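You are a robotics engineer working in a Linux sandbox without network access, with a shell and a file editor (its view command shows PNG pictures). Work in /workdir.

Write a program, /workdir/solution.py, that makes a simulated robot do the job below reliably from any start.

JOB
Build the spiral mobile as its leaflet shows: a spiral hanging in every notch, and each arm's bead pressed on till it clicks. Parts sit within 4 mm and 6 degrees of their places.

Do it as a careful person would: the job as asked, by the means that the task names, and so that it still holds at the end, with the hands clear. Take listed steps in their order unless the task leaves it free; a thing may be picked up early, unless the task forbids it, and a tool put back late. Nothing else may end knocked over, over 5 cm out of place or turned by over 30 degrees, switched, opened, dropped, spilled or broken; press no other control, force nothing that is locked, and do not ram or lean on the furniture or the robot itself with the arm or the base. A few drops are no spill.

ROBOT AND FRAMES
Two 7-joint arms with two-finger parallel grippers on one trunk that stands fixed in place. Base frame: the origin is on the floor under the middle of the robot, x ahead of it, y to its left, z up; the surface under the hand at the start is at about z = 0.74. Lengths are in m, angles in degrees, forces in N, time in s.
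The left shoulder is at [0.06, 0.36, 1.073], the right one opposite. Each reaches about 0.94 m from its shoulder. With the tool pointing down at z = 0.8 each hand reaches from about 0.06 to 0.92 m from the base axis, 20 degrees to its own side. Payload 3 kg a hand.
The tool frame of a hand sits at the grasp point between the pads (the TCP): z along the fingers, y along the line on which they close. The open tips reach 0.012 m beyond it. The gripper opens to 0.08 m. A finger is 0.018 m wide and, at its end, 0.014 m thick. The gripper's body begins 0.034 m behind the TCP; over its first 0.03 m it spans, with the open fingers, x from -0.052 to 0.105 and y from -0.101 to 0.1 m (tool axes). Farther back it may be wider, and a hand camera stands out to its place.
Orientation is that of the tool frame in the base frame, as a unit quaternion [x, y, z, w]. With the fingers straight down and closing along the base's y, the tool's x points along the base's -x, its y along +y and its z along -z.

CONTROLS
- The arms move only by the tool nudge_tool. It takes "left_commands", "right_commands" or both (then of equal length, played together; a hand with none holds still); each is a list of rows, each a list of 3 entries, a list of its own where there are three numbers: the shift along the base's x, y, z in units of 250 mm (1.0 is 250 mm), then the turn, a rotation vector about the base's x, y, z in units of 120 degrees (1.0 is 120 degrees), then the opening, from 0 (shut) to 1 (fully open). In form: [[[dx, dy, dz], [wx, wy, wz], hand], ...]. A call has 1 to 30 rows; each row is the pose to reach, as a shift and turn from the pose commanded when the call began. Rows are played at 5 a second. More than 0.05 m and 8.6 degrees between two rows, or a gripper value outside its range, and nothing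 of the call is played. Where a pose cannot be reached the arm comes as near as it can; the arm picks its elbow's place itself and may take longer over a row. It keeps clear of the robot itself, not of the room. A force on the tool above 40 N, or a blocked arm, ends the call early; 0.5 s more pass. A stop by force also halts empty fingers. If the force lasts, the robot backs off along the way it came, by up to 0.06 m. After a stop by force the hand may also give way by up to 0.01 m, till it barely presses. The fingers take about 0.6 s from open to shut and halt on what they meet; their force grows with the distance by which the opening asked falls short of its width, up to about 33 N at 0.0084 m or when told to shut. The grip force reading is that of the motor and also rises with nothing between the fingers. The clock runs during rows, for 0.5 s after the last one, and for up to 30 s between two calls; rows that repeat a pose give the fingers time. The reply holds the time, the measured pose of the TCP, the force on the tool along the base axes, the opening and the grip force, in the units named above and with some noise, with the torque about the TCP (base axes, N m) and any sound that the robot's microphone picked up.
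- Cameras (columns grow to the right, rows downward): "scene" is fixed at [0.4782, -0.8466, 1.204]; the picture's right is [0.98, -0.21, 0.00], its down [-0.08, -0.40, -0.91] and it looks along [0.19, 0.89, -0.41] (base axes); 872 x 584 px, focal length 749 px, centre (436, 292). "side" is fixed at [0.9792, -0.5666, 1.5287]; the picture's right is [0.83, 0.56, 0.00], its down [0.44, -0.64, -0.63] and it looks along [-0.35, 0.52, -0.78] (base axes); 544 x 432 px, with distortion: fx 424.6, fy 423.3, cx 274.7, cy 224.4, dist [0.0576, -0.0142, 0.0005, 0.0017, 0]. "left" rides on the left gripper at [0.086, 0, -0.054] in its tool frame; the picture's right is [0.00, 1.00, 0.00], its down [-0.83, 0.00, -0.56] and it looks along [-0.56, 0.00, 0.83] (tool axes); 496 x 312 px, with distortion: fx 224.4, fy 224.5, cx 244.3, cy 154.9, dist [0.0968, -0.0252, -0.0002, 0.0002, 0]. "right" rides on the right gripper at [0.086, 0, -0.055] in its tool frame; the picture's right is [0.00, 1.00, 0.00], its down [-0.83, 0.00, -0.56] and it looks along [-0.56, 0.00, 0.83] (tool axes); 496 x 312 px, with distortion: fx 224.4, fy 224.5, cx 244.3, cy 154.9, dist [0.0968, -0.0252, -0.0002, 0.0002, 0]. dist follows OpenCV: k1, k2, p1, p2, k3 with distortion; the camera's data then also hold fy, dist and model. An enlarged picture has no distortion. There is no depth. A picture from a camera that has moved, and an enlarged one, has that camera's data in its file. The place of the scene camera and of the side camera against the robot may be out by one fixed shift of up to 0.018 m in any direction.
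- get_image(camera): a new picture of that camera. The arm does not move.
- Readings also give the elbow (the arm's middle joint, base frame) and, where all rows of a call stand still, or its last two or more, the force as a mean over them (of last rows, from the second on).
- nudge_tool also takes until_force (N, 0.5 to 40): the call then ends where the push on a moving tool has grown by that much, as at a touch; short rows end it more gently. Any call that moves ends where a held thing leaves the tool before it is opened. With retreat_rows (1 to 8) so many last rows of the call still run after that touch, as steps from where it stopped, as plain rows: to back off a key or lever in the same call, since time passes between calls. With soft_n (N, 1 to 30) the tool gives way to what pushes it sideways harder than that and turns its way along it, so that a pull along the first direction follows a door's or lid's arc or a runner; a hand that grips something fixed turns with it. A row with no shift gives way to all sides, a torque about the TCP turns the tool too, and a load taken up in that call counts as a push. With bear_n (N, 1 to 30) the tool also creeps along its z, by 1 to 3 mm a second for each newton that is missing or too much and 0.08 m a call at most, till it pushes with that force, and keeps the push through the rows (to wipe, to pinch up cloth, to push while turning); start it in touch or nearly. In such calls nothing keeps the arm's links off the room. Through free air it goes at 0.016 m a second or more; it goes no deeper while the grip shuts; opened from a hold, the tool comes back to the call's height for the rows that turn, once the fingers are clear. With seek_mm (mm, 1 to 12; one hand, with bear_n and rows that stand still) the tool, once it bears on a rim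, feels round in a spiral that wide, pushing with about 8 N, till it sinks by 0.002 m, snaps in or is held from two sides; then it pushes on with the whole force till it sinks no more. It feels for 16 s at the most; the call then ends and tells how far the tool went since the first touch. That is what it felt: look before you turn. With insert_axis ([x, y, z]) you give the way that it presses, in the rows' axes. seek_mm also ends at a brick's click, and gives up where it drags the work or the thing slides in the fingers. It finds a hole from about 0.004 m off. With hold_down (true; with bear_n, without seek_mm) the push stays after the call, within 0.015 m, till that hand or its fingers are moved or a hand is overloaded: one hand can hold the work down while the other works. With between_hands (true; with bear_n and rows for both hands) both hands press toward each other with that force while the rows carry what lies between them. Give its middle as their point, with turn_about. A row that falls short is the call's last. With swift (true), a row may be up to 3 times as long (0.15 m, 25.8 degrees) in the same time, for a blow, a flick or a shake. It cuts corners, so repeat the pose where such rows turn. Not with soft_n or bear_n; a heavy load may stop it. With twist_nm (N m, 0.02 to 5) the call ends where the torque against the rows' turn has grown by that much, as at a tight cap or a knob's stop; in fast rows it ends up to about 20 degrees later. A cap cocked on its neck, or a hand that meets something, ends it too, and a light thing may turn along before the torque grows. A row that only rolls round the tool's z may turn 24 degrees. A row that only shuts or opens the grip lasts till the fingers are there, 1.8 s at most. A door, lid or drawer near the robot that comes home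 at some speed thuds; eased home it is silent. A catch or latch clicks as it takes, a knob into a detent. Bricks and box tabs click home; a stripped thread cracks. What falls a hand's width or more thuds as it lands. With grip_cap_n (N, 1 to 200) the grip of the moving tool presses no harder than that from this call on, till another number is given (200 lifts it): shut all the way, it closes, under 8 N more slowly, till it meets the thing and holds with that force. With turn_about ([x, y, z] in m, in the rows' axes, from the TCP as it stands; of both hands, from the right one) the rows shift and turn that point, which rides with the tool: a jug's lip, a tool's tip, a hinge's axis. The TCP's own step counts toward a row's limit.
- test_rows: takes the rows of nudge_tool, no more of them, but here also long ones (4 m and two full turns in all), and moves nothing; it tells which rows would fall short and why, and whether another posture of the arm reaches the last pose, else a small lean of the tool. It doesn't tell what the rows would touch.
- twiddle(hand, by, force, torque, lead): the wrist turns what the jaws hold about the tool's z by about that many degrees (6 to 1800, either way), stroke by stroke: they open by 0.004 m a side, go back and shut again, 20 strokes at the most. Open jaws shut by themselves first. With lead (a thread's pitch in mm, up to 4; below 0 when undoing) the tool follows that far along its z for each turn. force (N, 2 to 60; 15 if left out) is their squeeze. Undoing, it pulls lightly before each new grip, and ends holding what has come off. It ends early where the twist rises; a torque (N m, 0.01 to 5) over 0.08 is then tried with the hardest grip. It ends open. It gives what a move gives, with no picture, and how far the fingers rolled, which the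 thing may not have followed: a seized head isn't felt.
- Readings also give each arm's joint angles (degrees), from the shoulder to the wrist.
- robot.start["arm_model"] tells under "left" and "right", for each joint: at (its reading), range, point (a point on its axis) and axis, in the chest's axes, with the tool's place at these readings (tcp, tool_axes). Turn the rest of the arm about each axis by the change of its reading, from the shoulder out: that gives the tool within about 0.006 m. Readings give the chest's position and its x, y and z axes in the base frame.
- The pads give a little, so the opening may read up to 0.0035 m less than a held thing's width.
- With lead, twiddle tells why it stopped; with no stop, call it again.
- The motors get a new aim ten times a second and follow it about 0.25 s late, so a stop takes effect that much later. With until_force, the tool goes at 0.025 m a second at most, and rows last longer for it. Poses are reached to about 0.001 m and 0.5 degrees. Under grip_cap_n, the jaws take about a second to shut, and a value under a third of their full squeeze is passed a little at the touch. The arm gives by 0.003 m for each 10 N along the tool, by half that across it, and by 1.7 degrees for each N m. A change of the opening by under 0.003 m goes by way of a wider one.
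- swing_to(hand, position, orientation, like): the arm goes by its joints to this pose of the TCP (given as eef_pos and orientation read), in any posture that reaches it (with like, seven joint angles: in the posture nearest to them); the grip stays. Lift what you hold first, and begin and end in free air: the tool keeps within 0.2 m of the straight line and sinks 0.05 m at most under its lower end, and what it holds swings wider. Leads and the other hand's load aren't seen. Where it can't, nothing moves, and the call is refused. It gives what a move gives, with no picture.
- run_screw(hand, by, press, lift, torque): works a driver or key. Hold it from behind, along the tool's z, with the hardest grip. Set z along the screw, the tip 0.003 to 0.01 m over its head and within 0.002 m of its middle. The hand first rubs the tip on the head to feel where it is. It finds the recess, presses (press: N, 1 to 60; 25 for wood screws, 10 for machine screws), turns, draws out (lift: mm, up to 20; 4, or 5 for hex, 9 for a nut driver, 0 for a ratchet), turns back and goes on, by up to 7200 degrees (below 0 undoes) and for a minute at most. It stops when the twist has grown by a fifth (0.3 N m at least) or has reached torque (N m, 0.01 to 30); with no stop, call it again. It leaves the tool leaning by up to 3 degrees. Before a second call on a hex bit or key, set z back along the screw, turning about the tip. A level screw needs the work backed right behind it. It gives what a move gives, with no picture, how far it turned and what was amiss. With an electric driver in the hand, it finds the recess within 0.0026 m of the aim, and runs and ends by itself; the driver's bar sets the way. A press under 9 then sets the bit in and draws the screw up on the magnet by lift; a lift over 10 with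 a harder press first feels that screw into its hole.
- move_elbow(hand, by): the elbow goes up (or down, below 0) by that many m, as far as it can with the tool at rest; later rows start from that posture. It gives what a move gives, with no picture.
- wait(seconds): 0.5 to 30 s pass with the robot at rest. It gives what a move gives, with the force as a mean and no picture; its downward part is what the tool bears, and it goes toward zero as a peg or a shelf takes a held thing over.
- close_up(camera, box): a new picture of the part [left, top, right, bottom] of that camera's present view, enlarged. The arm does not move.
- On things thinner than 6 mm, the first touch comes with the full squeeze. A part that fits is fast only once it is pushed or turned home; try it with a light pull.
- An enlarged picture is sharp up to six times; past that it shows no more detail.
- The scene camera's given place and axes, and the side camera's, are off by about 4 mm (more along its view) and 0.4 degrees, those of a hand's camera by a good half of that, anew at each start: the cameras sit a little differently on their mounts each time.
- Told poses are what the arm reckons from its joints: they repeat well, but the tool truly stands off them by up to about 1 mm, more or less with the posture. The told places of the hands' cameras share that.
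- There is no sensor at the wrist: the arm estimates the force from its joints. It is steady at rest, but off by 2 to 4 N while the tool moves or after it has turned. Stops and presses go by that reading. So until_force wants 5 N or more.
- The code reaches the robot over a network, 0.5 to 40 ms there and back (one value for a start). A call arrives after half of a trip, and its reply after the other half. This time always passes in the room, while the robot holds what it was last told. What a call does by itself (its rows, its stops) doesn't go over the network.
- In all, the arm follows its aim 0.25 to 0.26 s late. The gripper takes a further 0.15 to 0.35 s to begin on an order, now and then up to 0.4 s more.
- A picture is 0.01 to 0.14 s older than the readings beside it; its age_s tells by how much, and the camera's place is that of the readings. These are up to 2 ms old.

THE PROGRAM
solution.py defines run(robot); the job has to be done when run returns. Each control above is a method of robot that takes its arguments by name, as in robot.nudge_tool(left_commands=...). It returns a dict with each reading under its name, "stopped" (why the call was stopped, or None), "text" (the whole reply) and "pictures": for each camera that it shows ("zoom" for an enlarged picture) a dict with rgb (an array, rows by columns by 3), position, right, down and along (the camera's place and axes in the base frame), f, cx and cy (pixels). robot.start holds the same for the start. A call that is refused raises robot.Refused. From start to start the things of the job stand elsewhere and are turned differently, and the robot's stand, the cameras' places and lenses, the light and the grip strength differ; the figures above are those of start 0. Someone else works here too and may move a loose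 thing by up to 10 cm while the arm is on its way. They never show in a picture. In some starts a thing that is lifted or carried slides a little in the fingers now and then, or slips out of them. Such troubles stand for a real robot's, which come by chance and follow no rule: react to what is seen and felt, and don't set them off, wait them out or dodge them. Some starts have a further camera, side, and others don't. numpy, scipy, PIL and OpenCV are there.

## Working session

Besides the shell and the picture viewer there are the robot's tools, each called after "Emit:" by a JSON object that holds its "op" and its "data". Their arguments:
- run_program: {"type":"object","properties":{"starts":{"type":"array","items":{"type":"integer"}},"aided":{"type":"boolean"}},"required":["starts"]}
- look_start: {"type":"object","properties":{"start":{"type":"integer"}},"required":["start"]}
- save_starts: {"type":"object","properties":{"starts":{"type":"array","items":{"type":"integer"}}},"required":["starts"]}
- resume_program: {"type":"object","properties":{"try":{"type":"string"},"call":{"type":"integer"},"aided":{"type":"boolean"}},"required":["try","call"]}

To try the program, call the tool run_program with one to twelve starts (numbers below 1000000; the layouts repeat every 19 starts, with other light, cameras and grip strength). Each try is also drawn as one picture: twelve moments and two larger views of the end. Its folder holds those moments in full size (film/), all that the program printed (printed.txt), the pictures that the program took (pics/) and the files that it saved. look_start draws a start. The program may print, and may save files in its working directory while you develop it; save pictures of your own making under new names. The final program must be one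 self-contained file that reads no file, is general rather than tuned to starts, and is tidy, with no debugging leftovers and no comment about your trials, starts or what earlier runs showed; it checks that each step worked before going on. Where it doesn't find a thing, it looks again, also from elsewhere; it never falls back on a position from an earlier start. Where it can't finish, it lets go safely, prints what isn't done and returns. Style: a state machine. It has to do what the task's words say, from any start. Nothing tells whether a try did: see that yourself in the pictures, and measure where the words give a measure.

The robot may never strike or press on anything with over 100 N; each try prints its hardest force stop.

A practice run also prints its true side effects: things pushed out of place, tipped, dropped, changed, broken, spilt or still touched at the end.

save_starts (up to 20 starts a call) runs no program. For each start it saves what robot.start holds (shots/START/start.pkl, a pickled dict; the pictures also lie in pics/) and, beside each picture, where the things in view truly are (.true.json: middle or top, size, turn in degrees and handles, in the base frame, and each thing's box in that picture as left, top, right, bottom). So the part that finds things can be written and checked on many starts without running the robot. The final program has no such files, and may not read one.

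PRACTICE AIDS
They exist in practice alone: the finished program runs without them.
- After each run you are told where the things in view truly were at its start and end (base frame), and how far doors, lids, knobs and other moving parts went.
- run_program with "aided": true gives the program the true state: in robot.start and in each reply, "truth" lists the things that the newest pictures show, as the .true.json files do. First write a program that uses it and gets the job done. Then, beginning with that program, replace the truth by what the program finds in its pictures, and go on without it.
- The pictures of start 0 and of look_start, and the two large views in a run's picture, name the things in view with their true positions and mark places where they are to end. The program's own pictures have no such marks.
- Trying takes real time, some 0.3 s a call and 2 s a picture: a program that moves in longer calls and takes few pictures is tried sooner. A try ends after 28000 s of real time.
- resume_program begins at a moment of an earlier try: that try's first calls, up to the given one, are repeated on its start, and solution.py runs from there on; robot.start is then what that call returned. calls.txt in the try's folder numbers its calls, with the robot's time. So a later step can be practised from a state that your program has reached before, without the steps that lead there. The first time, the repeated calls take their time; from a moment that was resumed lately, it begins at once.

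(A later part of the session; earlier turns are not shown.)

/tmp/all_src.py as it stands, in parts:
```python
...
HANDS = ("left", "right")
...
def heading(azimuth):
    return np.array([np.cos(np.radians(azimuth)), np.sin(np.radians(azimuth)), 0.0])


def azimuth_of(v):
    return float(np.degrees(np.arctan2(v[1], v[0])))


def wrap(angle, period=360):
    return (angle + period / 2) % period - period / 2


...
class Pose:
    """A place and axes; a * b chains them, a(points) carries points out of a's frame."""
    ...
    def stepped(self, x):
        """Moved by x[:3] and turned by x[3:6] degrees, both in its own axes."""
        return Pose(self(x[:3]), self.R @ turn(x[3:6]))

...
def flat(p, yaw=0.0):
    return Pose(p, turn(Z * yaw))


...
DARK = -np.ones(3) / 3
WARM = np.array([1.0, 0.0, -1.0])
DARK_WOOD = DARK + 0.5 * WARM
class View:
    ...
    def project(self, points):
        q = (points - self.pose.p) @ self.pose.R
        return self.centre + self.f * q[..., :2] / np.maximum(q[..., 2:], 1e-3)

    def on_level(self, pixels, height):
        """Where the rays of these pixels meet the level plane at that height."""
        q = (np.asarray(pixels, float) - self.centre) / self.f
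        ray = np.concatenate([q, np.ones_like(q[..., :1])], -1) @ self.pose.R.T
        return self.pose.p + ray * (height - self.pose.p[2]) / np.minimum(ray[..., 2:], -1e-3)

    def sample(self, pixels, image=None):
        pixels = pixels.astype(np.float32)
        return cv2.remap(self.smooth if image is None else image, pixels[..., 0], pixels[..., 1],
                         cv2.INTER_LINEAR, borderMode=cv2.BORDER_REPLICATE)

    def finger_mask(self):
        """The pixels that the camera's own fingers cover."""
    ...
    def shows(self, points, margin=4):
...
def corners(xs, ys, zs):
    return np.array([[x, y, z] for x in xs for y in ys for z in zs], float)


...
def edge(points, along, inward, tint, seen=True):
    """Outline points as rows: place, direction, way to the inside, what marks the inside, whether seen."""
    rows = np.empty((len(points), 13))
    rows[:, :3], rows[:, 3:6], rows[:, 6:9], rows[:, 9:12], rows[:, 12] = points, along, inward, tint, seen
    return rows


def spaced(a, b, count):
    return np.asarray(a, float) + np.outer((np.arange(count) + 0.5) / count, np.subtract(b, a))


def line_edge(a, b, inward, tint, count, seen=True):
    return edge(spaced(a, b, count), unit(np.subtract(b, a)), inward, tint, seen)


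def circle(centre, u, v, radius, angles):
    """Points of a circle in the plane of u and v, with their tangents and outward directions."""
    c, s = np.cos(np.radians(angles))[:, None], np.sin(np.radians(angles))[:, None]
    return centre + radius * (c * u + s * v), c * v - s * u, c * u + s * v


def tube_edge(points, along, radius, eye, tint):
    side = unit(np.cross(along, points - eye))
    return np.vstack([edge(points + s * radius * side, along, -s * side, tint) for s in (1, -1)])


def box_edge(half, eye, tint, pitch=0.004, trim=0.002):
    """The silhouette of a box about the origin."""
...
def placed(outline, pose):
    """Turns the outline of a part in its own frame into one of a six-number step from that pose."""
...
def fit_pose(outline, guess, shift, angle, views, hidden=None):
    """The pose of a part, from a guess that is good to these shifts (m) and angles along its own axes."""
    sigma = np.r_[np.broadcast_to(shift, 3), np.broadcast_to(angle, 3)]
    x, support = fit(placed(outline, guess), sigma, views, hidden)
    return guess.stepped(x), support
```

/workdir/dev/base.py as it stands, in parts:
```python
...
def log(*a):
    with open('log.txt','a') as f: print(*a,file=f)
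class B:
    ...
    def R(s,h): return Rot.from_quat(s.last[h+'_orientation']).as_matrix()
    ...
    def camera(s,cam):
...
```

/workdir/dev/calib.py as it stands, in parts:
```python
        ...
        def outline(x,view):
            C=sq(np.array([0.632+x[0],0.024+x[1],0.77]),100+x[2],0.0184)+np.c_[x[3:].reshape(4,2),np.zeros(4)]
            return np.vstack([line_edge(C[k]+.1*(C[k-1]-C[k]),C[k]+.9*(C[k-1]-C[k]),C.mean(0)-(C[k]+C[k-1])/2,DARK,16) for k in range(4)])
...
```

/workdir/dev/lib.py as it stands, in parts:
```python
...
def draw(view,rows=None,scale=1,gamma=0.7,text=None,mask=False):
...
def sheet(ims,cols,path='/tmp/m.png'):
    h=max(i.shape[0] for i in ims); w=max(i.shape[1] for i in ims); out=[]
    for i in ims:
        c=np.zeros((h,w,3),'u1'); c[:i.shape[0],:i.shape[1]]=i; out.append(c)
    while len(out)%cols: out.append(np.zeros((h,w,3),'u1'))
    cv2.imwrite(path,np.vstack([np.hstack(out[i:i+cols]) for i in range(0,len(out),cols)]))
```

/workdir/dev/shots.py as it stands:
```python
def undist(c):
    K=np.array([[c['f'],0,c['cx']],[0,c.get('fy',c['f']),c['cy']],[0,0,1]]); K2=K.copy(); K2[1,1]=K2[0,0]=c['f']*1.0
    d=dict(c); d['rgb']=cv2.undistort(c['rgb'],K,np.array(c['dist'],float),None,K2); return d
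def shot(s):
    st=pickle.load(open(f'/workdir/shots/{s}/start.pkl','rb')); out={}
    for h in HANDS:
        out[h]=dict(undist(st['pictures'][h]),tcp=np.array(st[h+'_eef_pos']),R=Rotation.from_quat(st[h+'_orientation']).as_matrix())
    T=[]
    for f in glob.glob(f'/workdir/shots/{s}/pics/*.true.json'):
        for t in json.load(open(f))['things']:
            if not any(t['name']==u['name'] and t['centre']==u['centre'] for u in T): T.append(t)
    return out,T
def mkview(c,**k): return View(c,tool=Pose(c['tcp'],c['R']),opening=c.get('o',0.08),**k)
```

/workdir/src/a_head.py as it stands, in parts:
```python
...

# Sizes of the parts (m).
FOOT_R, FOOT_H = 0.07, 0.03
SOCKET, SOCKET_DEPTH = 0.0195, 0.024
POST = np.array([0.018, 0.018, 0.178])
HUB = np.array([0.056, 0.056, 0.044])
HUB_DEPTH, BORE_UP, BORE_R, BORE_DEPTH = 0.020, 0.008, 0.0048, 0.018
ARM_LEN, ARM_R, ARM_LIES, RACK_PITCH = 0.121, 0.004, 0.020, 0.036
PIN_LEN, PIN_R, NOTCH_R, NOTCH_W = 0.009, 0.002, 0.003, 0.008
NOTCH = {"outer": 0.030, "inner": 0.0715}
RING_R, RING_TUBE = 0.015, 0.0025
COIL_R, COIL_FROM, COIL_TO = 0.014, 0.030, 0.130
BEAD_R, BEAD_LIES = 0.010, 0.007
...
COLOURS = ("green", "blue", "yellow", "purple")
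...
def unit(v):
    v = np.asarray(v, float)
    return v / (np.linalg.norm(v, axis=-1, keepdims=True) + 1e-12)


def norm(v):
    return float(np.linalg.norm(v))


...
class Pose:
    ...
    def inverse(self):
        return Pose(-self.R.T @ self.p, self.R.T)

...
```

View /tmp/m.png

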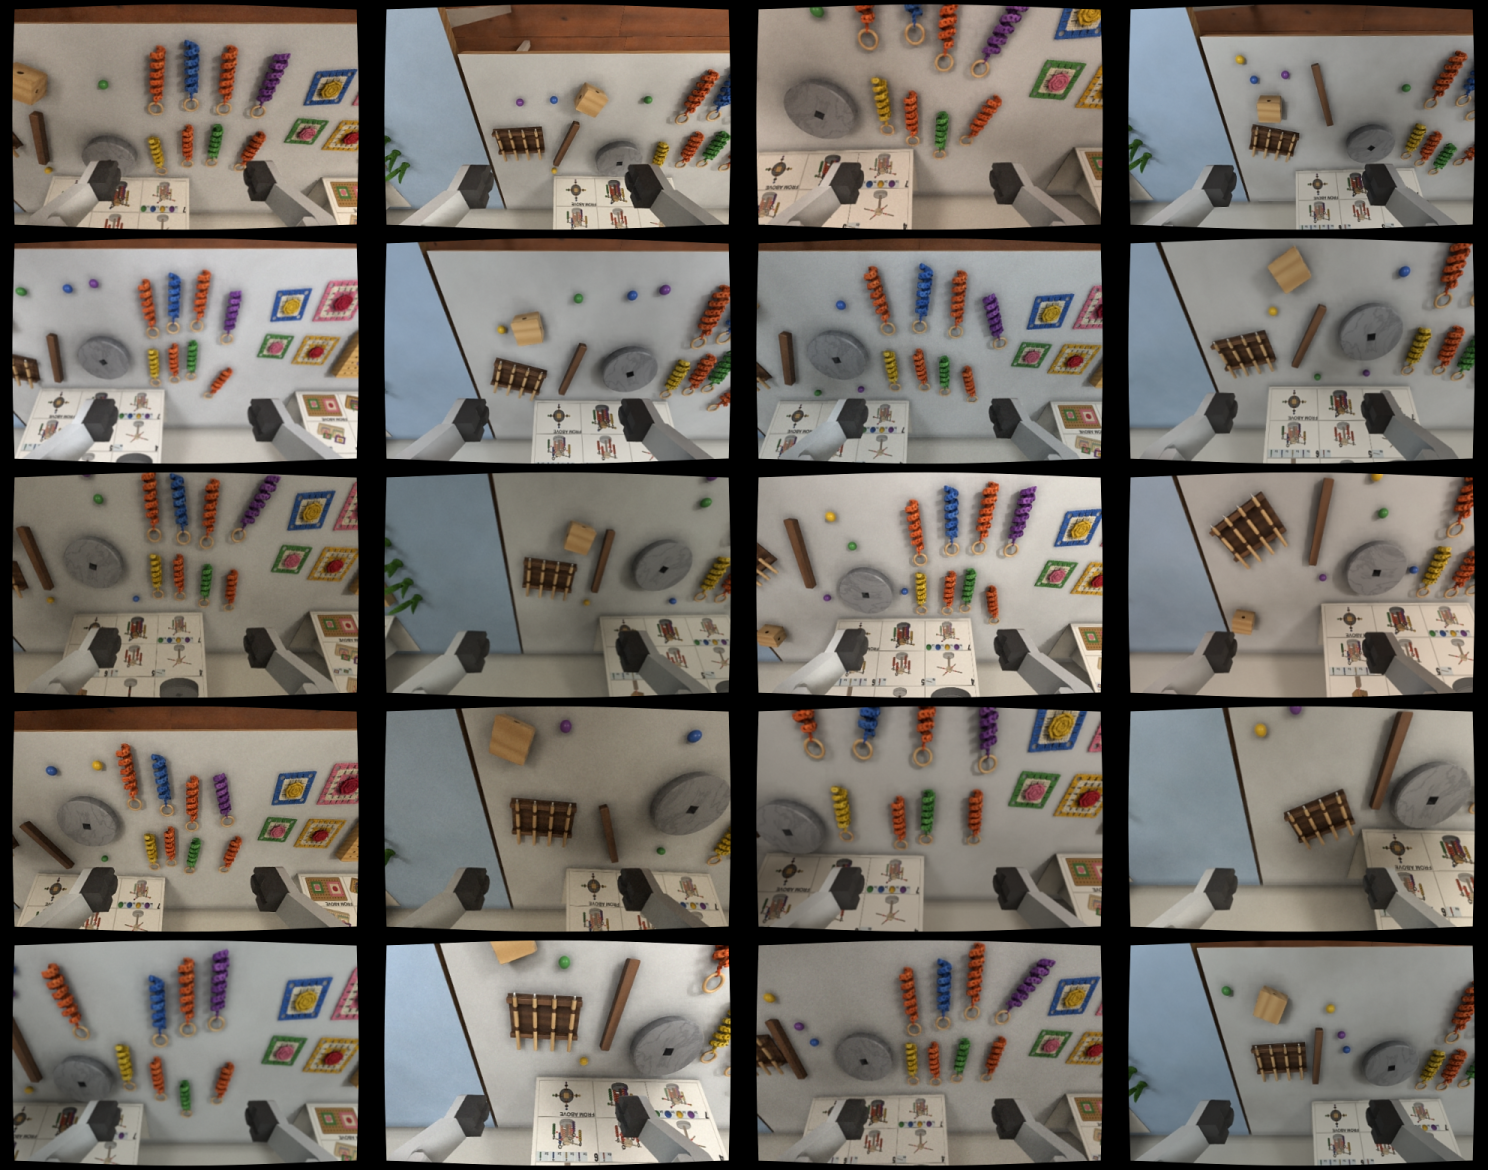

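```bash
cd /workdir; cat > /tmp/a.py <<'E'
exec(open('/workdir/dev/lib.py').read()); exec(open('/workdir/dev/shots.py').read())
import collections
S=collections.defaultdict(list); tabs=[]
def feat(c,w):
    l=np.log((c+2)/w); u=l[...,0]-l[...,1]; v=l[...,2]-l[...,1]
    a=(2*l[...,0]-l[...,1]-l[...,2])/2; b=(l[...,1]-l[...,2])*0.866
    return np.degrees(np.arctan2(b,a)),np.hypot(a,b),(c/w).max(-1)
for s in range(39):
    o,T=shot(s); foot=np.array([t for t in T if t['name']=='mobile foot'][0]['centre'])
    for h in HANDS:
        v=mkview(o[h]); g=np.stack(np.meshgrid(np.arange(-.2,.08,.01),np.arange(-.3,.4,.01),[-.015]),-1).reshape(-1,3)+foot
        g=g[v.shows(g,25)]; c=v.sample(v.project(g)[None])[0]; w=np.median(c,0); tabs.append(w)
        def add(n,pts):
            pts=pts[v.shows(pts,20)]
            if len(pts)<3: return
            c=v.sample(v.project(pts)[None])[0]; hu,sa,va=feat(c,w); m=np.median(c,0); H,Sa,V=feat(m,w)
            if n in('spiral','bead'): n+=' '+('orange' if 0<H<32 else 'yellow' if 32<=H<75 else 'green' if 75<=H<160 else 'purple' if -110<H<0 else 'blue')
            S[n].append([H,Sa,V,*np.percentile(wrap(hu-H),[10,90]),*np.percentile(sa,[10,90])])
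        add('table',g[np.abs(np.log(c/w+1e-6)).max(1)<0.3])
        for t in T:
            p=np.array(t['centre']); d=heading(t['yaw']+90); n=t['name'].split()[-1]
            if n=='spiral':
                d=d*np.sign(d[0]); add(n,spaced(p-.06*d,p+.02*d,30)); add('ring',circle(p+.0565*d-Z*0.0,X,Y,.015,np.arange(-120,120,10)+azimuth_of(d))[0])
            if n=='post': add(n,spaced(p-.08*d,p+.08*d,30)+Z*.009)
            if n=='hub': add(n,circle(p+Z*.022,X,Y,.018,np.arange(0,360,20))[0]); 
            if n=='foot': add(n,circle(p+Z*.015,X,Y,.045,np.arange(0,360,20))[0]); add('hole',circle(p+Z*.015,X,Y,.004,np.arange(0,360,40))[0])
            if n=='bead': add(n,circle(p,X,Y,.004,np.arange(0,360,40))[0])
            if n=='arm': d=d*np.sign(d[0]); add(n,spaced(p+.025*d,p+.055*d,10)); add('rack',spaced(p-.03*d,p+.01*d,10)+np.cross(Z,d)*.018*np.sign(np.mean([u['centre'][1] for u in T if u['name']=='mobile arm'])-p[1])-Z*.012)
for n,r in S.items():
    r=np.array(r); f=lambda k,d:' '.join(f'{a:.{d}f}' for a in np.percentile(r[:,k],[0,3,50,97,100]))
    print(f'{n:14s} {len(r):3d} hue {f(0,0):24s} sat {f(1,2)}  val {f(2,2)}  | {np.median(r[:,3:],0).round(2)}')
tabs=np.array(tabs); print(tabs.min(0),tabs.max(0),(tabs[:,0]/tabs[:,2]).min(),(tabs[:,0]/tabs[:,2]).max())
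E
python3 /tmp/a.py
```

```text
table           78 hue -178 -177 -159 162 179   sat 0.00 0.01 0.04 0.07 0.08  val 1.02 1.02 1.09 1.17 1.19  | [-19.55  14.02   0.03   0.07]
foot            78 hue -165 -163 -150 -131 -125 sat 0.01 0.02 0.07 0.10 0.13  val 0.64 0.73 0.86 1.06 1.13  | [-4.5   3.52  0.06  0.08]
hole            71 hue -177 -172 -148 -60 164   sat 0.01 0.02 0.08 0.13 0.15  val 0.13 0.18 0.30 0.54 0.66  | [-5.03  5.37  0.06  0.09]
post            75 hue 25 27 30 32 33           sat 0.16 0.33 0.48 0.56 0.60  val 0.44 0.45 0.60 0.73 0.76  | [-1.3   1.01  0.44  0.51]
spiral orange  192 hue 17 25 27 30 30           sat 1.02 1.12 1.26 1.43 1.51  val 0.61 0.72 1.02 1.16 1.32  | [-1.02  2.13  1.14  1.5 ]
ring           424 hue -177 32 41 72 171        sat 0.01 0.03 0.17 0.30 0.37  val 0.84 0.94 1.10 1.28 1.55  | [-1.88  2.71  0.11  0.24]
spiral green    49 hue 108 110 115 118 119      sat 0.60 0.61 0.66 0.70 0.73  val 0.48 0.52 0.71 0.81 0.82  | [-3.6   2.08  0.59  0.76]
spiral yellow   70 hue 52 53 54 55 56           sat 0.99 1.29 1.47 1.64 1.68  val 0.65 0.69 0.96 1.15 1.19  | [-0.32  0.52  1.2   1.78]
spiral purple   39 hue -84 -83 -80 -78 -77      sat 0.61 0.62 0.69 0.75 0.75  val 0.61 0.63 0.75 0.84 0.85  | [-1.07  1.83  0.59  0.78]
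bead green      59 hue 111 115 120 126 133      sat 0.40 0.43 0.53 0.61 0.63  val 0.60 0.62 0.84 1.00 1.04  | [-1.7   2.29  0.46  0.58]
hub             35 hue 37 38 40 42 44           sat 0.39 0.43 0.49 0.54 0.55  val 0.99 1.01 1.24 1.40 1.46  | [-0.9   0.57  0.45  0.53]
arm            211 hue 32 35 38 47 163          sat 0.02 0.09 0.32 0.45 0.50  val 0.68 0.75 1.01 1.26 1.32  | [-0.83  0.73  0.28  0.39]
rack           192 hue 26 27 30 40 42           sat 0.35 0.42 0.53 0.66 0.72  val 0.31 0.34 0.45 0.87 1.03  | [-1.42  0.87  0.5   0.56]
spiral blue     38 hue -151 -151 -150 -148 -148 sat 0.93 0.96 1.03 1.09 1.09  val 0.62 0.70 0.98 1.08 1.14  | [-0.65  0.98  0.91  1.14]
[96.1367 89.7896 83.9778] [158.4632 146.2662 142.656 ] 0.9883103 1.3704749
```

```bash
cd /workdir; cat > /tmp/a.py <<'E'
exec(open('/workdir/dev/lib.py').read()); exec(open('/workdir/dev/shots.py').read())
print(set(tuple(t['foot_top_z']) for s in range(39) for t in shot(s)[1] if t['name']=='mobile foot'))
for s in (0,5,21,27,33):
    st=pickle.load(open(f'shots/{s}/start.pkl','rb')); print(st['chest position'],st['chest axes'],st['left_eef_pos'],st['arm_model']['left']['point'][0], np.median(st['pictures']['right']['rgb'].reshape(-1,3),0))
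print(list(st)); print(st['arm_model']['left']); print(st['arm_model']['right']['range'],st['arm_model']['right']['axis'])
E
python3 /tmp/a.py
```

```text
{(0.74, 0.77)}
[0.0001, 0.0001, 1.073] [[1.0, 0.0004, 0.0], [-0.0004, 1.0, 0.0], [0.0, 0.0, 1.0]] [0.6793, 0.1587, 1.0318] [0.06, 0.36, 0.0] [135. 138. 138.]
[-0.0001, 0.0001, 1.073] [[1.0, 0.0004, 0.0], [-0.0004, 1.0, 0.0], [0.0, 0.0, 1.0]] [0.5139, 0.2551, 1.0811] [0.06, 0.36, 0.0] [137. 137. 127.]
[-0.0001, -0.0, 1.0729] [[1.0, 0.0004, 0.0], [-0.0004, 1.0, 0.0], [0.0, 0.0, 1.0]] [0.5599, 0.2641, 1.0904] [0.06, 0.36, 0.0] [145. 153. 154.]
[-0.0001, 0.0, 1.073] [[1.0, 0.0, 0.0], [0.0, 1.0, 0.0], [0.0, 0.0, 1.0]] [0.5566, 0.341, 1.0151] [0.06, 0.36, 0.0] [170. 175. 175.]
[0.0, -0.0001, 1.0731] [[1.0, 0.0, 0.0], [0.0, 1.0, 0.0], [0.0, 0.0, 1.0]] [0.5132, 0.3277, 1.0258] [0.06, 0.36, 0.0] [130. 146. 146.]
['stopped', 'text', 'time', 'left_eef_pos', 'left_orientation', 'left_force', 'left_moment', 'left_opening', 'left_grip_force', 'left_joint angles', 'left_elbow', 'right_eef_pos', 'right_orientation', 'right_force', 'right_moment', 'right_opening', 'right_grip_force', 'right_joint angles', 'right_elbow', 'chest position', 'chest axes', 'pictures', 'arm_model']
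{'at': [-0.74, -12.8, 4.72, 139.96, 1.31, 52.83, 3.06], 'range': [[-164.0, 164.0], [-99.0, 99.0], [-164.0, 164.0], [6.0, 174.0], [-164.0, 164.0], [-33.0, 179.0], [-209.0, 119.0]], 'point': [[0.06, 0.36, 0.0], [0.06, 0.36, 0.0], [-0.01, 0.3591, 0.3081], [0.0703, 0.3534, 0.3264], [0.4254, 0.3325, 0.1599], [0.4254, 0.3325, 0.1599], [0.5132, 0.3278, 0.0528]], 'axis': [[0.0, 0.0, -1.0], [-0.013, 0.9999, 0.0], [0.2215, 0.0029, -0.9752], [0.0673, 0.9976, 0.0182], [-0.7954, 0.0426, 0.6046], [0.0535, 0.9986, 0.0], [0.0005, -0.0001, 1.0]], 'slides': [False, False, False, False, False, False, False], 'tcp': [0.5132, 0.3278, -0.0472], 'tool_axes': [[-1.0, 0.0002, 0.0005], [0.0002, 1.0, 0.0001], [-0.0005, 0.0001, -1.0]]}
[[-164.0, 164.0], [-99.0, 99.0], [-164.0, 164.0], [6.0, 174.0], [-164.0, 164.0], [-33.0, 179.0], [-209.0, 119.0]] [[0.0, 0.0, 1.0], [-0.1833, 0.9831, 0.0], [0.3014, 0.0562, 0.9518], [-0.2655, 0.9637, 0.0272], [0.8049, 0.2371, -0.544], [-0.2837, 0.9589, -0.0018], [0.0014, -0.0015, -1.0]]
```

```bash
cd /workdir; cat > /tmp/a.py <<'E'
exec(open('/workdir/dev/lib.py').read()); exec(open('/workdir/dev/shots.py').read())
P=pickle.load(open('runs/017_start3/P.pkl','rb')); he=pickle.load(open('/tmp/he.pkl','rb'))
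vs=[mkview(P[k],mount=Pose().stepped(he[6*('right' in k):][:6])) for k in('s_left_2','s_right_2','s_right_1','s_left_3')]
print([np.median(P[f'h_left_{i}']['rgb'].reshape(-1,3),0) for i in (0,2,5)], vs[0].sample(vs[0].project(np.array([[[.66,.04,.77],[.5,-.05,.74]]]))))
def grid(x0,yaw,ln,y0=0):
    u,w=np.meshgrid(np.arange(.2,-.2,-.001),np.arange(.30,-.03,-.001))
    return flat([x0,y0,.74],yaw)(np.stack([w*np.sin(np.radians(ln)),u,w*np.cos(np.radians(ln))],-1))
from scipy.optimize import minimize
def cost(p):
    G=grid(p[0],p[1]*100,p[2]*100,-0.03)[100:300:2,60:340:2]; I=[]
    for v in vs[:3]:
        g=v.rgb.mean(2); g=cv2.GaussianBlur(g,(0,0),1.5)-cv2.GaussianBlur(g,(0,0),6); I.append((v.sample(v.project(G),g),v.shows(G)))
    return -sum(np.corrcoef(a[0][a[1]&b[1]],b[0][a[1]&b[1]])[0,1] for a,b in((I[0],I[1]),(I[0],I[2])))
best=min((minimize(cost,[x,0,l],method='Nelder-Mead',options=dict(initial_simplex=np.array([x,0,l])+np.vstack([np.zeros(3),np.eye(3)*[.01,.03,.04]]))) for x in(.8,.82) for l in(.25,.35)),key=lambda r:r.fun); print(best.x,best.fun)
G=grid(best.x[0],best.x[1]*100,best.x[2]*100,-0.03)
sheet([cv2.resize(v.sample(v.project(G),v.rgb)[...,::-1].astype('u1'),None,fx=1.5,fy=1.5) for v in vs[:2]],2)
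E
python3 /tmp/a.py
```

```text
[array([132., 122., 115.]), array([123., 113., 107.]), array([134., 123., 116.])] [[[127.3415 118.8442 110.879 ]
  [164.6679 151.6181 140.3051]]]
[ 0.8146 -0.0005  0.2999] -1.9425323733982278
```

View /tmp/m.png

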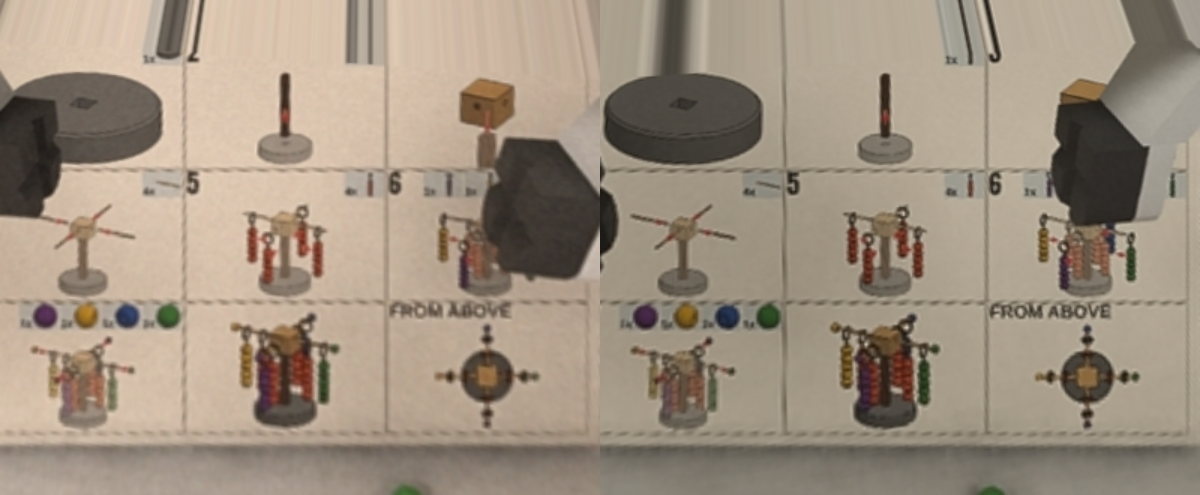

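```bash
cd /workdir; sed -i 's/^SOCKET, SOCKET_DEPTH = 0.0195, 0.024/SOCKET, SOCKET_DEPTH = 0.0184, 0.024/; s/^# Sizes of the parts (m)./TABLE = 0.74\n\n# Sizes of the parts (m)./' src/a_head.py
cat > src/c_shapes.py <<'E'
# ---------------------------------------------------------------- outlines of the parts
# Each takes the camera's place in the part's own frame. The frames:
#   foot: at the socket's mouth, z up            post: in the middle, z along it
#   hub: in the middle, z up                     arm: at the pin's tip, x to the blunt end
#   spiral: in the ring, x away from the coil    bead: in the middle, z away from its hole
#   leaflet: middle of its lower edge, x into the card's back, y along that edge

TINTS = {"orange": (0.9, -0.25, -0.65), "yellow": (0.55, 0.45, -1.0), "green": (-0.5, 1.0, -0.5),
         "blue": (-0.9, -0.1, 1.0), "purple": (0.3, -1.0, 0.7)}
CARD_HALF, CARD_HIGH, CARD_UP = 0.21, 0.315, np.array([0.5, 0.0, 0.866])
PAD_LINES = np.array([[[8.83, 9.79, -4.3], [8.73, 9.84, 7.2], [0, -1, 0]],
                      [[8.30, 8.40, -5.3], [-7.50, 8.37, -5.38], [0, -1, 0]],
                      [[-8.58, 1.50, -5.05], [-8.65, 7.50, -5.18], [1, 0, 0]],
                      [[7.44, 1.50, 11.27], [7.58, 8.00, 11.36], [-1, 0, -1]],
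                      [[-8.97, 0.36, -4.3], [-8.97, 0.29, 0.7], [0, 1, 0]]]) / 1000


def pad_outline(x, view):
    """The edges of the dark finger pads, as a camera sees them that sits off its told place by x."""
    at = view.pose * Pose().stepped(x).inverse() * view.pose.inverse() * view.tool
    rows = []
    for mirror in ([1, 1, 1], [1, -1, 1]):
        for a, b, inward in PAD_LINES:
            rows.append(line_edge(at((a + Y * 0.04) * mirror), at((b + Y * 0.04) * mirror),
                                  at.R @ unit(inward * mirror), DARK, 14))
    return np.vstack(rows)


def socket_outline(eye):
    half = SOCKET / 2
    sides = [(heading(a), heading(a + 90)) for a in (0, 90, 180, 270)]
    return np.vstack([line_edge(half * (d - 0.8 * t), half * (d + 0.8 * t), -d, DARK, 12) for d, t in sides])


def post_outline(eye):
    return box_edge(POST / 2, eye, DARK_WOOD, 0.005)


def hub_outline(eye):
    return box_edge(HUB / 2, eye, WARM, 0.004, 0.003)


def bore_outline(eye, face):
    """The mouth of the hub's bore in the face that looks along this direction."""
    points, along, out = circle(face * HUB[0] / 2 + Z * BORE_UP, np.cross(Z, face), Z, BORE_R, np.arange(0, 360, 10))
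    return edge(points, along, -out, DARK - 0.5 * WARM, eye @ face > HUB[0] / 2)


def arm_outline(eye, upto=ARM_LEN, pin=True):
    """The sides of an arm's wood, the borders of its dark notches and its pin."""
    up = unit(eye * [0, 1, 1])
    side = np.cross(X, up)
    stops = [PIN_LEN] + [n + s * NOTCH_W / 2 for n in NOTCH.values() for s in (-1, 1)] + [upto]
    rows = []
    for a, b in zip(stops[::2], stops[1::2]):
        axis = spaced(X * (a + 0.002), X * (b - 0.002), max(4, int((b - a) / 0.0025)))
        rows.append(tube_edge(axis, X, ARM_R, eye, 0.8 * WARM))
    for k, x in enumerate(stops[1:-1]):
        into = X if k % 2 == 0 else -X
        radius = NOTCH_R if into @ (eye - X * x) > 0 else ARM_R
        points, along, _ = circle(X * x, up, side, radius, np.linspace(-45, 45, 9))
        rows.append(edge(points, along, into, DARK))
    return np.vstack(rows)


def ring_outline(eye):
    points, along, _ = circle(np.zeros(3), X, Y, RING_R, np.arange(-150, 151, 7.5))
    return tube_edge(points, along, RING_TUBE, eye, WARM)


def bead_outline(eye, colour):
    far = norm(eye)
    u = unit(np.cross(eye, [0.3, 0.5, 0.1]))
    points, along, out = circle(eye * (BEAD_R / far) ** 2, u, unit(np.cross(eye, u)),
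                                BEAD_R * np.sqrt(1 - (BEAD_R / far) ** 2), np.arange(0, 360, 7.5))
    return edge(points, along, -out, TINTS[colour], points[:, 2] > -BEAD_LIES + 0.001)


def leaflet_outline(eye):
    """The lines of the leaflet's printed grid."""
    rows = [line_edge(Y * y + CARD_UP * 0.012, Y * y + CARD_UP * 0.19, Y, DARK, 20) for y in (-0.201, -0.067, 0.067, 0.201)]
    rows += [line_edge(CARD_UP * up - Y * 0.2, CARD_UP * up + Y * 0.2, CARD_UP, DARK, 30) for up in (0.011, 0.098, 0.186)]
    return np.vstack(rows)


E
cat > src/d_find.py <<'E'
# ---------------------------------------------------------------- finding things in a picture

HUES = {"orange": (10, 38, 0.85), "yellow": (45, 70, 0.75), "green": (90, 150, 0.3),
        "blue": (-170, -130, 0.55), "purple": (-110, -55, 0.35)}


class Thing:
    def __init__(self, kind, pose, colour=None, merit=1.0):
        self.kind, self.pose, self.colour, self.merit = kind, pose, colour, merit

    @property
    def name(self):
        return f"{self.colour} {self.kind}" if self.colour else self.kind

    @property
    def middle(self):
        return self.pose(X * {"arm": ARM_LEN / 2, "spiral": -0.0565}.get(self.kind, 0.0))


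def table_colour(view):
    """The commonest near-grey colour of the table under the camera."""
    grid = corners(np.arange(0.45, 0.8, 0.005), view.pose.p[1] * 0.6 + np.arange(-0.2, 0.2, 0.005), (TABLE,))
    colours = view.sample(view.project(grid[view.shows(grid)])[None])[0] + 1
    chroma, centre = np.log(colours / colours.mean(1, keepdims=True)), np.zeros(3)
    for width in (0.25, 0.15, 0.08, 0.05, 0.03):
        distance = np.linalg.norm(chroma - centre, axis=1)
        near = distance <= max(width, np.percentile(distance, 10))
        centre = np.median(chroma[near], 0)
    return np.exp(centre) * np.percentile(colours[near].mean(1), 60)


class Classes:
    """Masks of the parts' colours in a view whose table is balanced to a grey of 128."""

    def __init__(self, view):
        self.view = view
        rgb = cv2.GaussianBlur(view.rgb, (0, 0), 0.7) + 2
        r, g, b = np.log(rgb).transpose(2, 0, 1)
        a, c = r - (g + b) / 2, 0.866 * (g - b)
        hue, self.chroma, self.value = np.degrees(np.arctan2(c, a)), np.hypot(a, c), rgb.max(2) / 128
        self.open = view.finger_mask() == 0
        self.colour = {name: (hue > lo) & (hue < hi) & (self.chroma > least) & self.open
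                       for name, (lo, hi, least) in HUES.items()}
        wood = (hue > 15) & (hue < 52) & (self.chroma > 0.22) & (self.chroma < 0.85) & self.open
        lighter = (hue - 35) / 8 + (self.value - 0.78) / 0.15
        self.light, self.dark = wood & (lighter > 0), wood & (lighter <= 0)
        self.grey = (self.chroma < 0.2) & self.open
        self.rim = cv2.dilate(np.pad(~self.open[1:-1, 1:-1], 1, constant_values=True).astype(np.uint8), np.ones((3, 3))) > 0

    def share(self, mask, points):
        """The share of the seen ones among these points that lie in the mask."""
        seen = points[self.view.shows(points, 1)]
        at = np.rint(self.view.project(seen)).astype(int)
        return float(mask[at[:, 1], at[:, 0]].mean()) if len(seen) else 0.0

    def blobs(self, mask, height, close=0, thin=0):
        """Each whole patch of the mask, laid on the level plane: middle, long direction, length, width, area."""
        mask = mask.astype(np.uint8)
        for size, operation in ((close, cv2.MORPH_CLOSE), (thin, cv2.MORPH_OPEN)):
            if size:
                mask = cv2.morphologyEx(mask, operation, cv2.getStructuringElement(cv2.MORPH_ELLIPSE, (size, size)))
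        labels = cv2.connectedComponents(mask)[1]
        for k, box in enumerate(ndimage.find_objects(labels), 1):
            rows, columns = np.nonzero(labels[box] == k)
            pixels = np.c_[columns + box[1].start, rows + box[0].start]
            if len(pixels) < 10 or self.rim[pixels[:, 1], pixels[:, 0]].any():
                continue
            points = self.view.on_level(pixels, height)
            cell = np.abs(np.cross(self.view.on_level(pixels + [1, 0], height) - points,
                                   self.view.on_level(pixels + [0, 1], height) - points)[:, 2])
            middle = np.average(points, 0, cell)
            spread, axes = np.linalg.eigh(np.cov((points - middle)[:, :2].T, aweights=cell))
            width, length = np.sqrt(12 * np.maximum(spread, 0))
            if norm(middle - self.view.pose.p) < 0.7:
                yield middle, np.r_[axes[:, 1], 0], length, width, cell.sum()


def around(centre, radius, count=24):
    return circle(centre, X, Y, radius, np.arange(count) * 360 / count)[0]


def find_feet(classes):
    view, top = classes.view, TABLE + FOOT_H
    size = int(view.f * 0.04 / (view.pose.p[2] - top)) | 1
    level = cv2.morphologyEx(classes.value, cv2.MORPH_CLOSE, np.ones((size, size)))
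    for middle, _, length, width, _ in classes.blobs((classes.value < 0.66 * level) & classes.grey, top):
        if 0.011 < width and length < 0.028 and classes.share(classes.grey, around(middle, 0.045)) > 0.9:
            fits = [fit_pose(socket_outline, flat(middle, yaw), (0.002, 0.002, 0), (0, 0, 12), [view]) for yaw in (0, 45)]
            pose, support = max(fits, key=lambda found: found[1])
            greys = [view.sample(view.project(around(pose.p, r, 48))[None]).mean(2)[0] for r in (0.025, 0.04, 0.058)]
            low, high = np.percentile(greys, (8, 92))
            if support > 0.7 and low > 0.72 * high and high < 135:
                yield Thing("foot", pose, merit=support)


def lying(middle, along):
    """The pose of a lying post."""
    return Pose(middle, np.c_[Z, np.cross(along, Z), along])


def find_posts(classes):
    for middle, along, length, width, area in classes.blobs(classes.dark, TABLE + POST[0] / 2, 3, 3):
        if 0.155 < length < 0.22 and 0.012 < width < 0.042 and area > 0.8 * length * width:
            pose, support = fit_pose(post_outline, lying(middle, along), (0, 0.003, 0.004), (2, 0, 0), [classes.view])
            if support > 0.5:
                yield Thing("post", pose, merit=support)


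def find_hubs(classes, height=TABLE + HUB[2] / 2):
    size = int(classes.view.f * 0.016 / (classes.view.pose.p[2] - height)) | 1
    sides = cv2.dilate(classes.light.astype(np.uint8), np.ones((size, size))) > 0
    for middle, _, length, width, area in classes.blobs(classes.light, height + 0.01, 3, size):
        if 0.04 < width and length < 0.125 and area > 0.8 * length * width:
            fits = [fit_pose(hub_outline, flat([*middle[:2], height], yaw), (0.007, 0.007, 0), (0, 0, 10), [classes.view])
                    for yaw in (0, 30, 60)]
            pose, support = max(fits, key=lambda found: found[1])
            if support > 0.5 and classes.share(classes.light, around(pose(Z * HUB[2] / 2), 0.02)) > 0.85:
                yield Thing("hub", pose, merit=support)


def find_arms(classes, height=TABLE + ARM_LIES):
    view, found = classes.view, []
    offsets = np.arange(0.001, ARM_LEN + 0.012, 0.002)
    wood = (offsets > PIN_LEN) & (offsets < ARM_LEN)
    notch = np.min([np.abs(offsets - n) for n in NOTCH.values()], 0) < NOTCH_W / 2
    pattern = np.where(notch, -2.0, np.where(wood, 1.0, -1.0))
    for middle, along, length, width, _ in classes.blobs(classes.light, height):
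        if not (0.022 < length < 0.13 and width < 0.016 and length > 2.2 * width):
            continue
        if any(norm(np.cross(middle - arm.pose.p, arm.pose.R[:, 0])) < 0.008 and norm(middle - arm.middle) < 0.07 for arm in found):
            continue
        guesses = [flat(middle - heading(yaw) * back, yaw) for back in np.arange(0.01, 0.112, 0.002)
                   for yaw in azimuth_of(along) + np.array([-4, 0, 4, 176, 180, 184])]
        points = np.array([guess(np.outer(offsets, X)) for guess in guesses])
        match = view.sample(view.project(points), classes.light.astype(np.float32)) @ pattern / np.sum(pattern > 0)
        if match.max() > 0.55 and view.shows(points[np.argmax(match)]).all():
            guess = guesses[np.argmax(match)] * Pose(X * ARM_LEN / 2)
            pose, support = fit_pose(about_middle(arm_outline), guess, (0.002, 0.002, 0), (0, 0, 2), [view])
            if support > 0.6:
                found.append(Thing("arm", pose * Pose(-X * ARM_LEN / 2), merit=support * match.max()))
    return found


def about_middle(outline):
    """An arm's outline in a frame at its middle."""
    def moved(eye):
        rows = outline(eye + X * ARM_LEN / 2)
        rows[:, 0] -= ARM_LEN / 2
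        return rows
    return moved


def find_spirals(classes):
    for colour, mask in classes.colour.items():
        for middle, along, length, width, area in classes.blobs(mask, TABLE + COIL_R, 3):
            if not (0.085 < length < 0.145 and 0.018 < width < 0.05 and area > 0.7 * length * width):
                continue
            fits = [fit_pose(ring_outline, flat(middle + end * 0.077, azimuth_of(end)), (0.004, 0.003, 0), 0, [classes.view])
                    for end in (along, -along)]
            pose, support = max(fits, key=lambda found: found[1])
            if support > 0.35:
                yield Thing("spiral", flat(pose.p, azimuth_of(pose.p - middle)), colour, support)


def find_beads(classes):
    for colour in COLOURS:
        for middle, _, length, width, _ in classes.blobs(classes.colour[colour], TABLE + BEAD_LIES, 3):
            if 0.011 < width < 0.025 and length < 0.036 and classes.share(classes.grey, around(middle, 0.022)) > 0.6:
                pose, support = fit_pose(lambda eye: bead_outline(eye, colour), Pose(middle), (0.002, 0.002, 0), 0, [classes.view])
                if support > 0.6:
                    yield Thing("bead", pose, colour, support)


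def find_leaflets(classes):
    """The leaflet, by its printed row of beads and then by its grid."""
    row = CARD_UP * 0.0893
    dots = {colour: [b[0] for b in classes.blobs(classes.colour[colour], TABLE + row[2]) if b[2] < 0.035]
            for colour in ("purple", "blue", "green")}
    for purple in dots["purple"]:
        for green in dots["green"]:
            if abs(norm(purple - green) - 0.081) < 0.007 and any(norm(b - (purple + 2 * green) / 3) < 0.006 for b in dots["blue"]):
                guess = flat(purple, azimuth_of(purple - green) - 90) * Pose(-row - Y * 0.1603)
                pose, support = fit_pose(leaflet_outline, guess, (0.003, 0.003, 0), (0, 0, 2), [classes.view])
                if support > 0.2:
                    yield Thing("leaflet", pose, merit=support)


FINDERS = {"foot": find_feet, "post": find_posts, "hub": find_hubs, "arm": find_arms, "spiral": find_spirals,
           "bead": find_beads, "leaflet": find_leaflets}


def behind_leaflet(leaflet, point, eye):
    """Whether the leaflet stands between the eye and the point."""
    a, b = leaflet.pose.inverse()([eye, point])
    normal = np.cross(CARD_UP, Y)
    if (a @ normal) * (b @ normal) > 0:
        return False
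    hit = a + (b - a) * (a @ normal) / ((a - b) @ normal)
    return abs(hit[1]) < CARD_HALF + 0.005 and hit @ CARD_UP < CARD_HIGH


E
cat > dev/tdet.py <<'E'
exec(open('/workdir/dev/lib.py').read()); exec(open('/workdir/dev/shots.py').read())
import time,collections
OUT={'foot':socket_outline,'post':post_outline,'hub':hub_outline,'arm':arm_outline,'spiral':ring_outline,'leaflet':leaflet_outline}
def rows_of(t,v): return placed(OUT.get(t.kind) or (lambda e:bead_outline(e,t.colour)),t.pose)(np.zeros(6),v)
if __name__=='__main__':
  tot=collections.Counter(); err=collections.defaultdict(list); ims=[]; tm=collections.Counter()
  for s in map(int,sys.argv[1:]):
    o,T=shot(s)
    for h in HANDS:
        c=o[h]; ok=c['rgb'].max(2)>0; ok=cv2.erode(ok.astype('u1'),np.ones((3,3)))>0
        w=table_colour(mkview(c)); v=mkview(c,white=w/128); fm=v.finger_mask()|~ok; v.finger_mask=lambda fm=fm:fm.astype('u1'); cl=Classes(v); F=[]
        for k,f in FINDERS.items(): t0=time.time(); F+=list(f(cl)); tm[k]+=time.time()-t0
        msg=[]; used=set()
        for t in T:
            k=t['name'].split()[-1]; p=np.array(t['centre']); d=heading(t['yaw']+90); L={'post':.095,'arm':.075,'spiral':.08,'hub':.045,'foot':.04,'bead':.018}[k]
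            vis=v.shows(np.vstack([spaced(p-L*d,p+L*d,20)+q*np.cross(Z,d)*(L if k in('hub','foot','bead') else .02)+Z*z for q in(-1,0,1) for z in((-.022,.022) if k=='hub' else (0.01,))]),3).all()
            m=[f for f in F if f.kind==k and norm((f.middle-p)[:2])<0.015]; used|=set(map(id,m))
            if m:
                e=(m[0].middle-p)*1000; ya=m[0].pose.yaw if k!='post' else azimuth_of(m[0].pose.R[:,2])
                err[k].append([*e[:2],wrap(ya-t['yaw']-90,90 if k in('hub','foot') else 180) if k!='bead' else 0,m[0].merit])
                if k in('arm','spiral') and m[0].pose.R[0,0]<0: msg.append('rev '+k)
            if vis: tot[k]+=1
            if vis and not m: msg.append(f'miss {k} {p[:2]} d={norm(p-v.pose.p):.2f}'); tot['miss '+k]+=1
        lf=[f for f in F if f.kind=='leaflet']; tot['leaf']+=len(lf)
        for f in F:
            if id(f) not in used and f.kind!='leaflet' and not(f.kind=='bead' and f.colour!='green') and not(lf and behind_leaflet(lf[0],f.pose.p,v.pose.p)): msg.append(f'false {f.name} {f.middle[:2]} {f.merit:.2f}')
        if msg: print(s,h,msg)
        if len(sys.argv)<5: ims.append(draw(v,np.vstack([rows_of(f,v) for f in F]),1.5,text=f'{s} {h}',mask=True))
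  print(dict(tot),{k:round(v,1) for k,v in tm.items()})
  for k,e in err.items(): e=np.array(e); print(k,len(e),'mean',e.mean(0).round(2),'sd',e.std(0).round(2),'max',np.abs(e[:,:3]).max(0).round(1),e[:,3].min().round(2))
  if ims: sheet(ims,2)
E
time python3 dev/tdet.py 19 21 24
```

```text
24 left ['miss spiral [0.699 0.22 ] d=0.47', 'false yellow spiral [0.6468 0.2225] 0.76']
{'post': 6, 'spiral': 27, 'bead': 5, 'leaf': 3, 'hub': 2, 'arm': 12, 'foot': 4, 'miss spiral': 1} {'foot': 0.5, 'post': 0.6, 'hub': 0.3, 'arm': 1.4, 'spiral': 1.8, 'bead': 0.5, 'leaflet': 0.2}
post 6 mean [-1.62  0.87 -0.27  0.95] sd [1.35 2.92 0.42 0.06] max [3.7 4.3 0.6] 0.83
spiral 28 mean [-3.43 -0.27 -0.19  0.83] sd [1.82 2.59 0.6  0.13] max [6.3 6.3 1.7] 0.61
bead 6 mean [-2.31  0.8   0.    0.85] sd [2.15 2.42 0.   0.11] max [5.  4.1 0. ] 0.65
hub 2 mean [-2.5  -0.08  0.74  0.94] sd [0.4  3.05 0.04 0.05] max [2.9 3.1 0.8] 0.88
arm 13 mean [-1.01 -0.73  0.47  0.87] sd [1.8  2.67 0.63 0.05] max [5.  4.4 1.3] 0.74
foot 4 mean [-2.55 -0.61 -0.13  0.98] sd [ 2.55  2.61 12.19  0.04] max [ 5.2  3.8 19.4] 0.92
real	0m7.106s
user	0m6.459s
sys	0m0.180s
```

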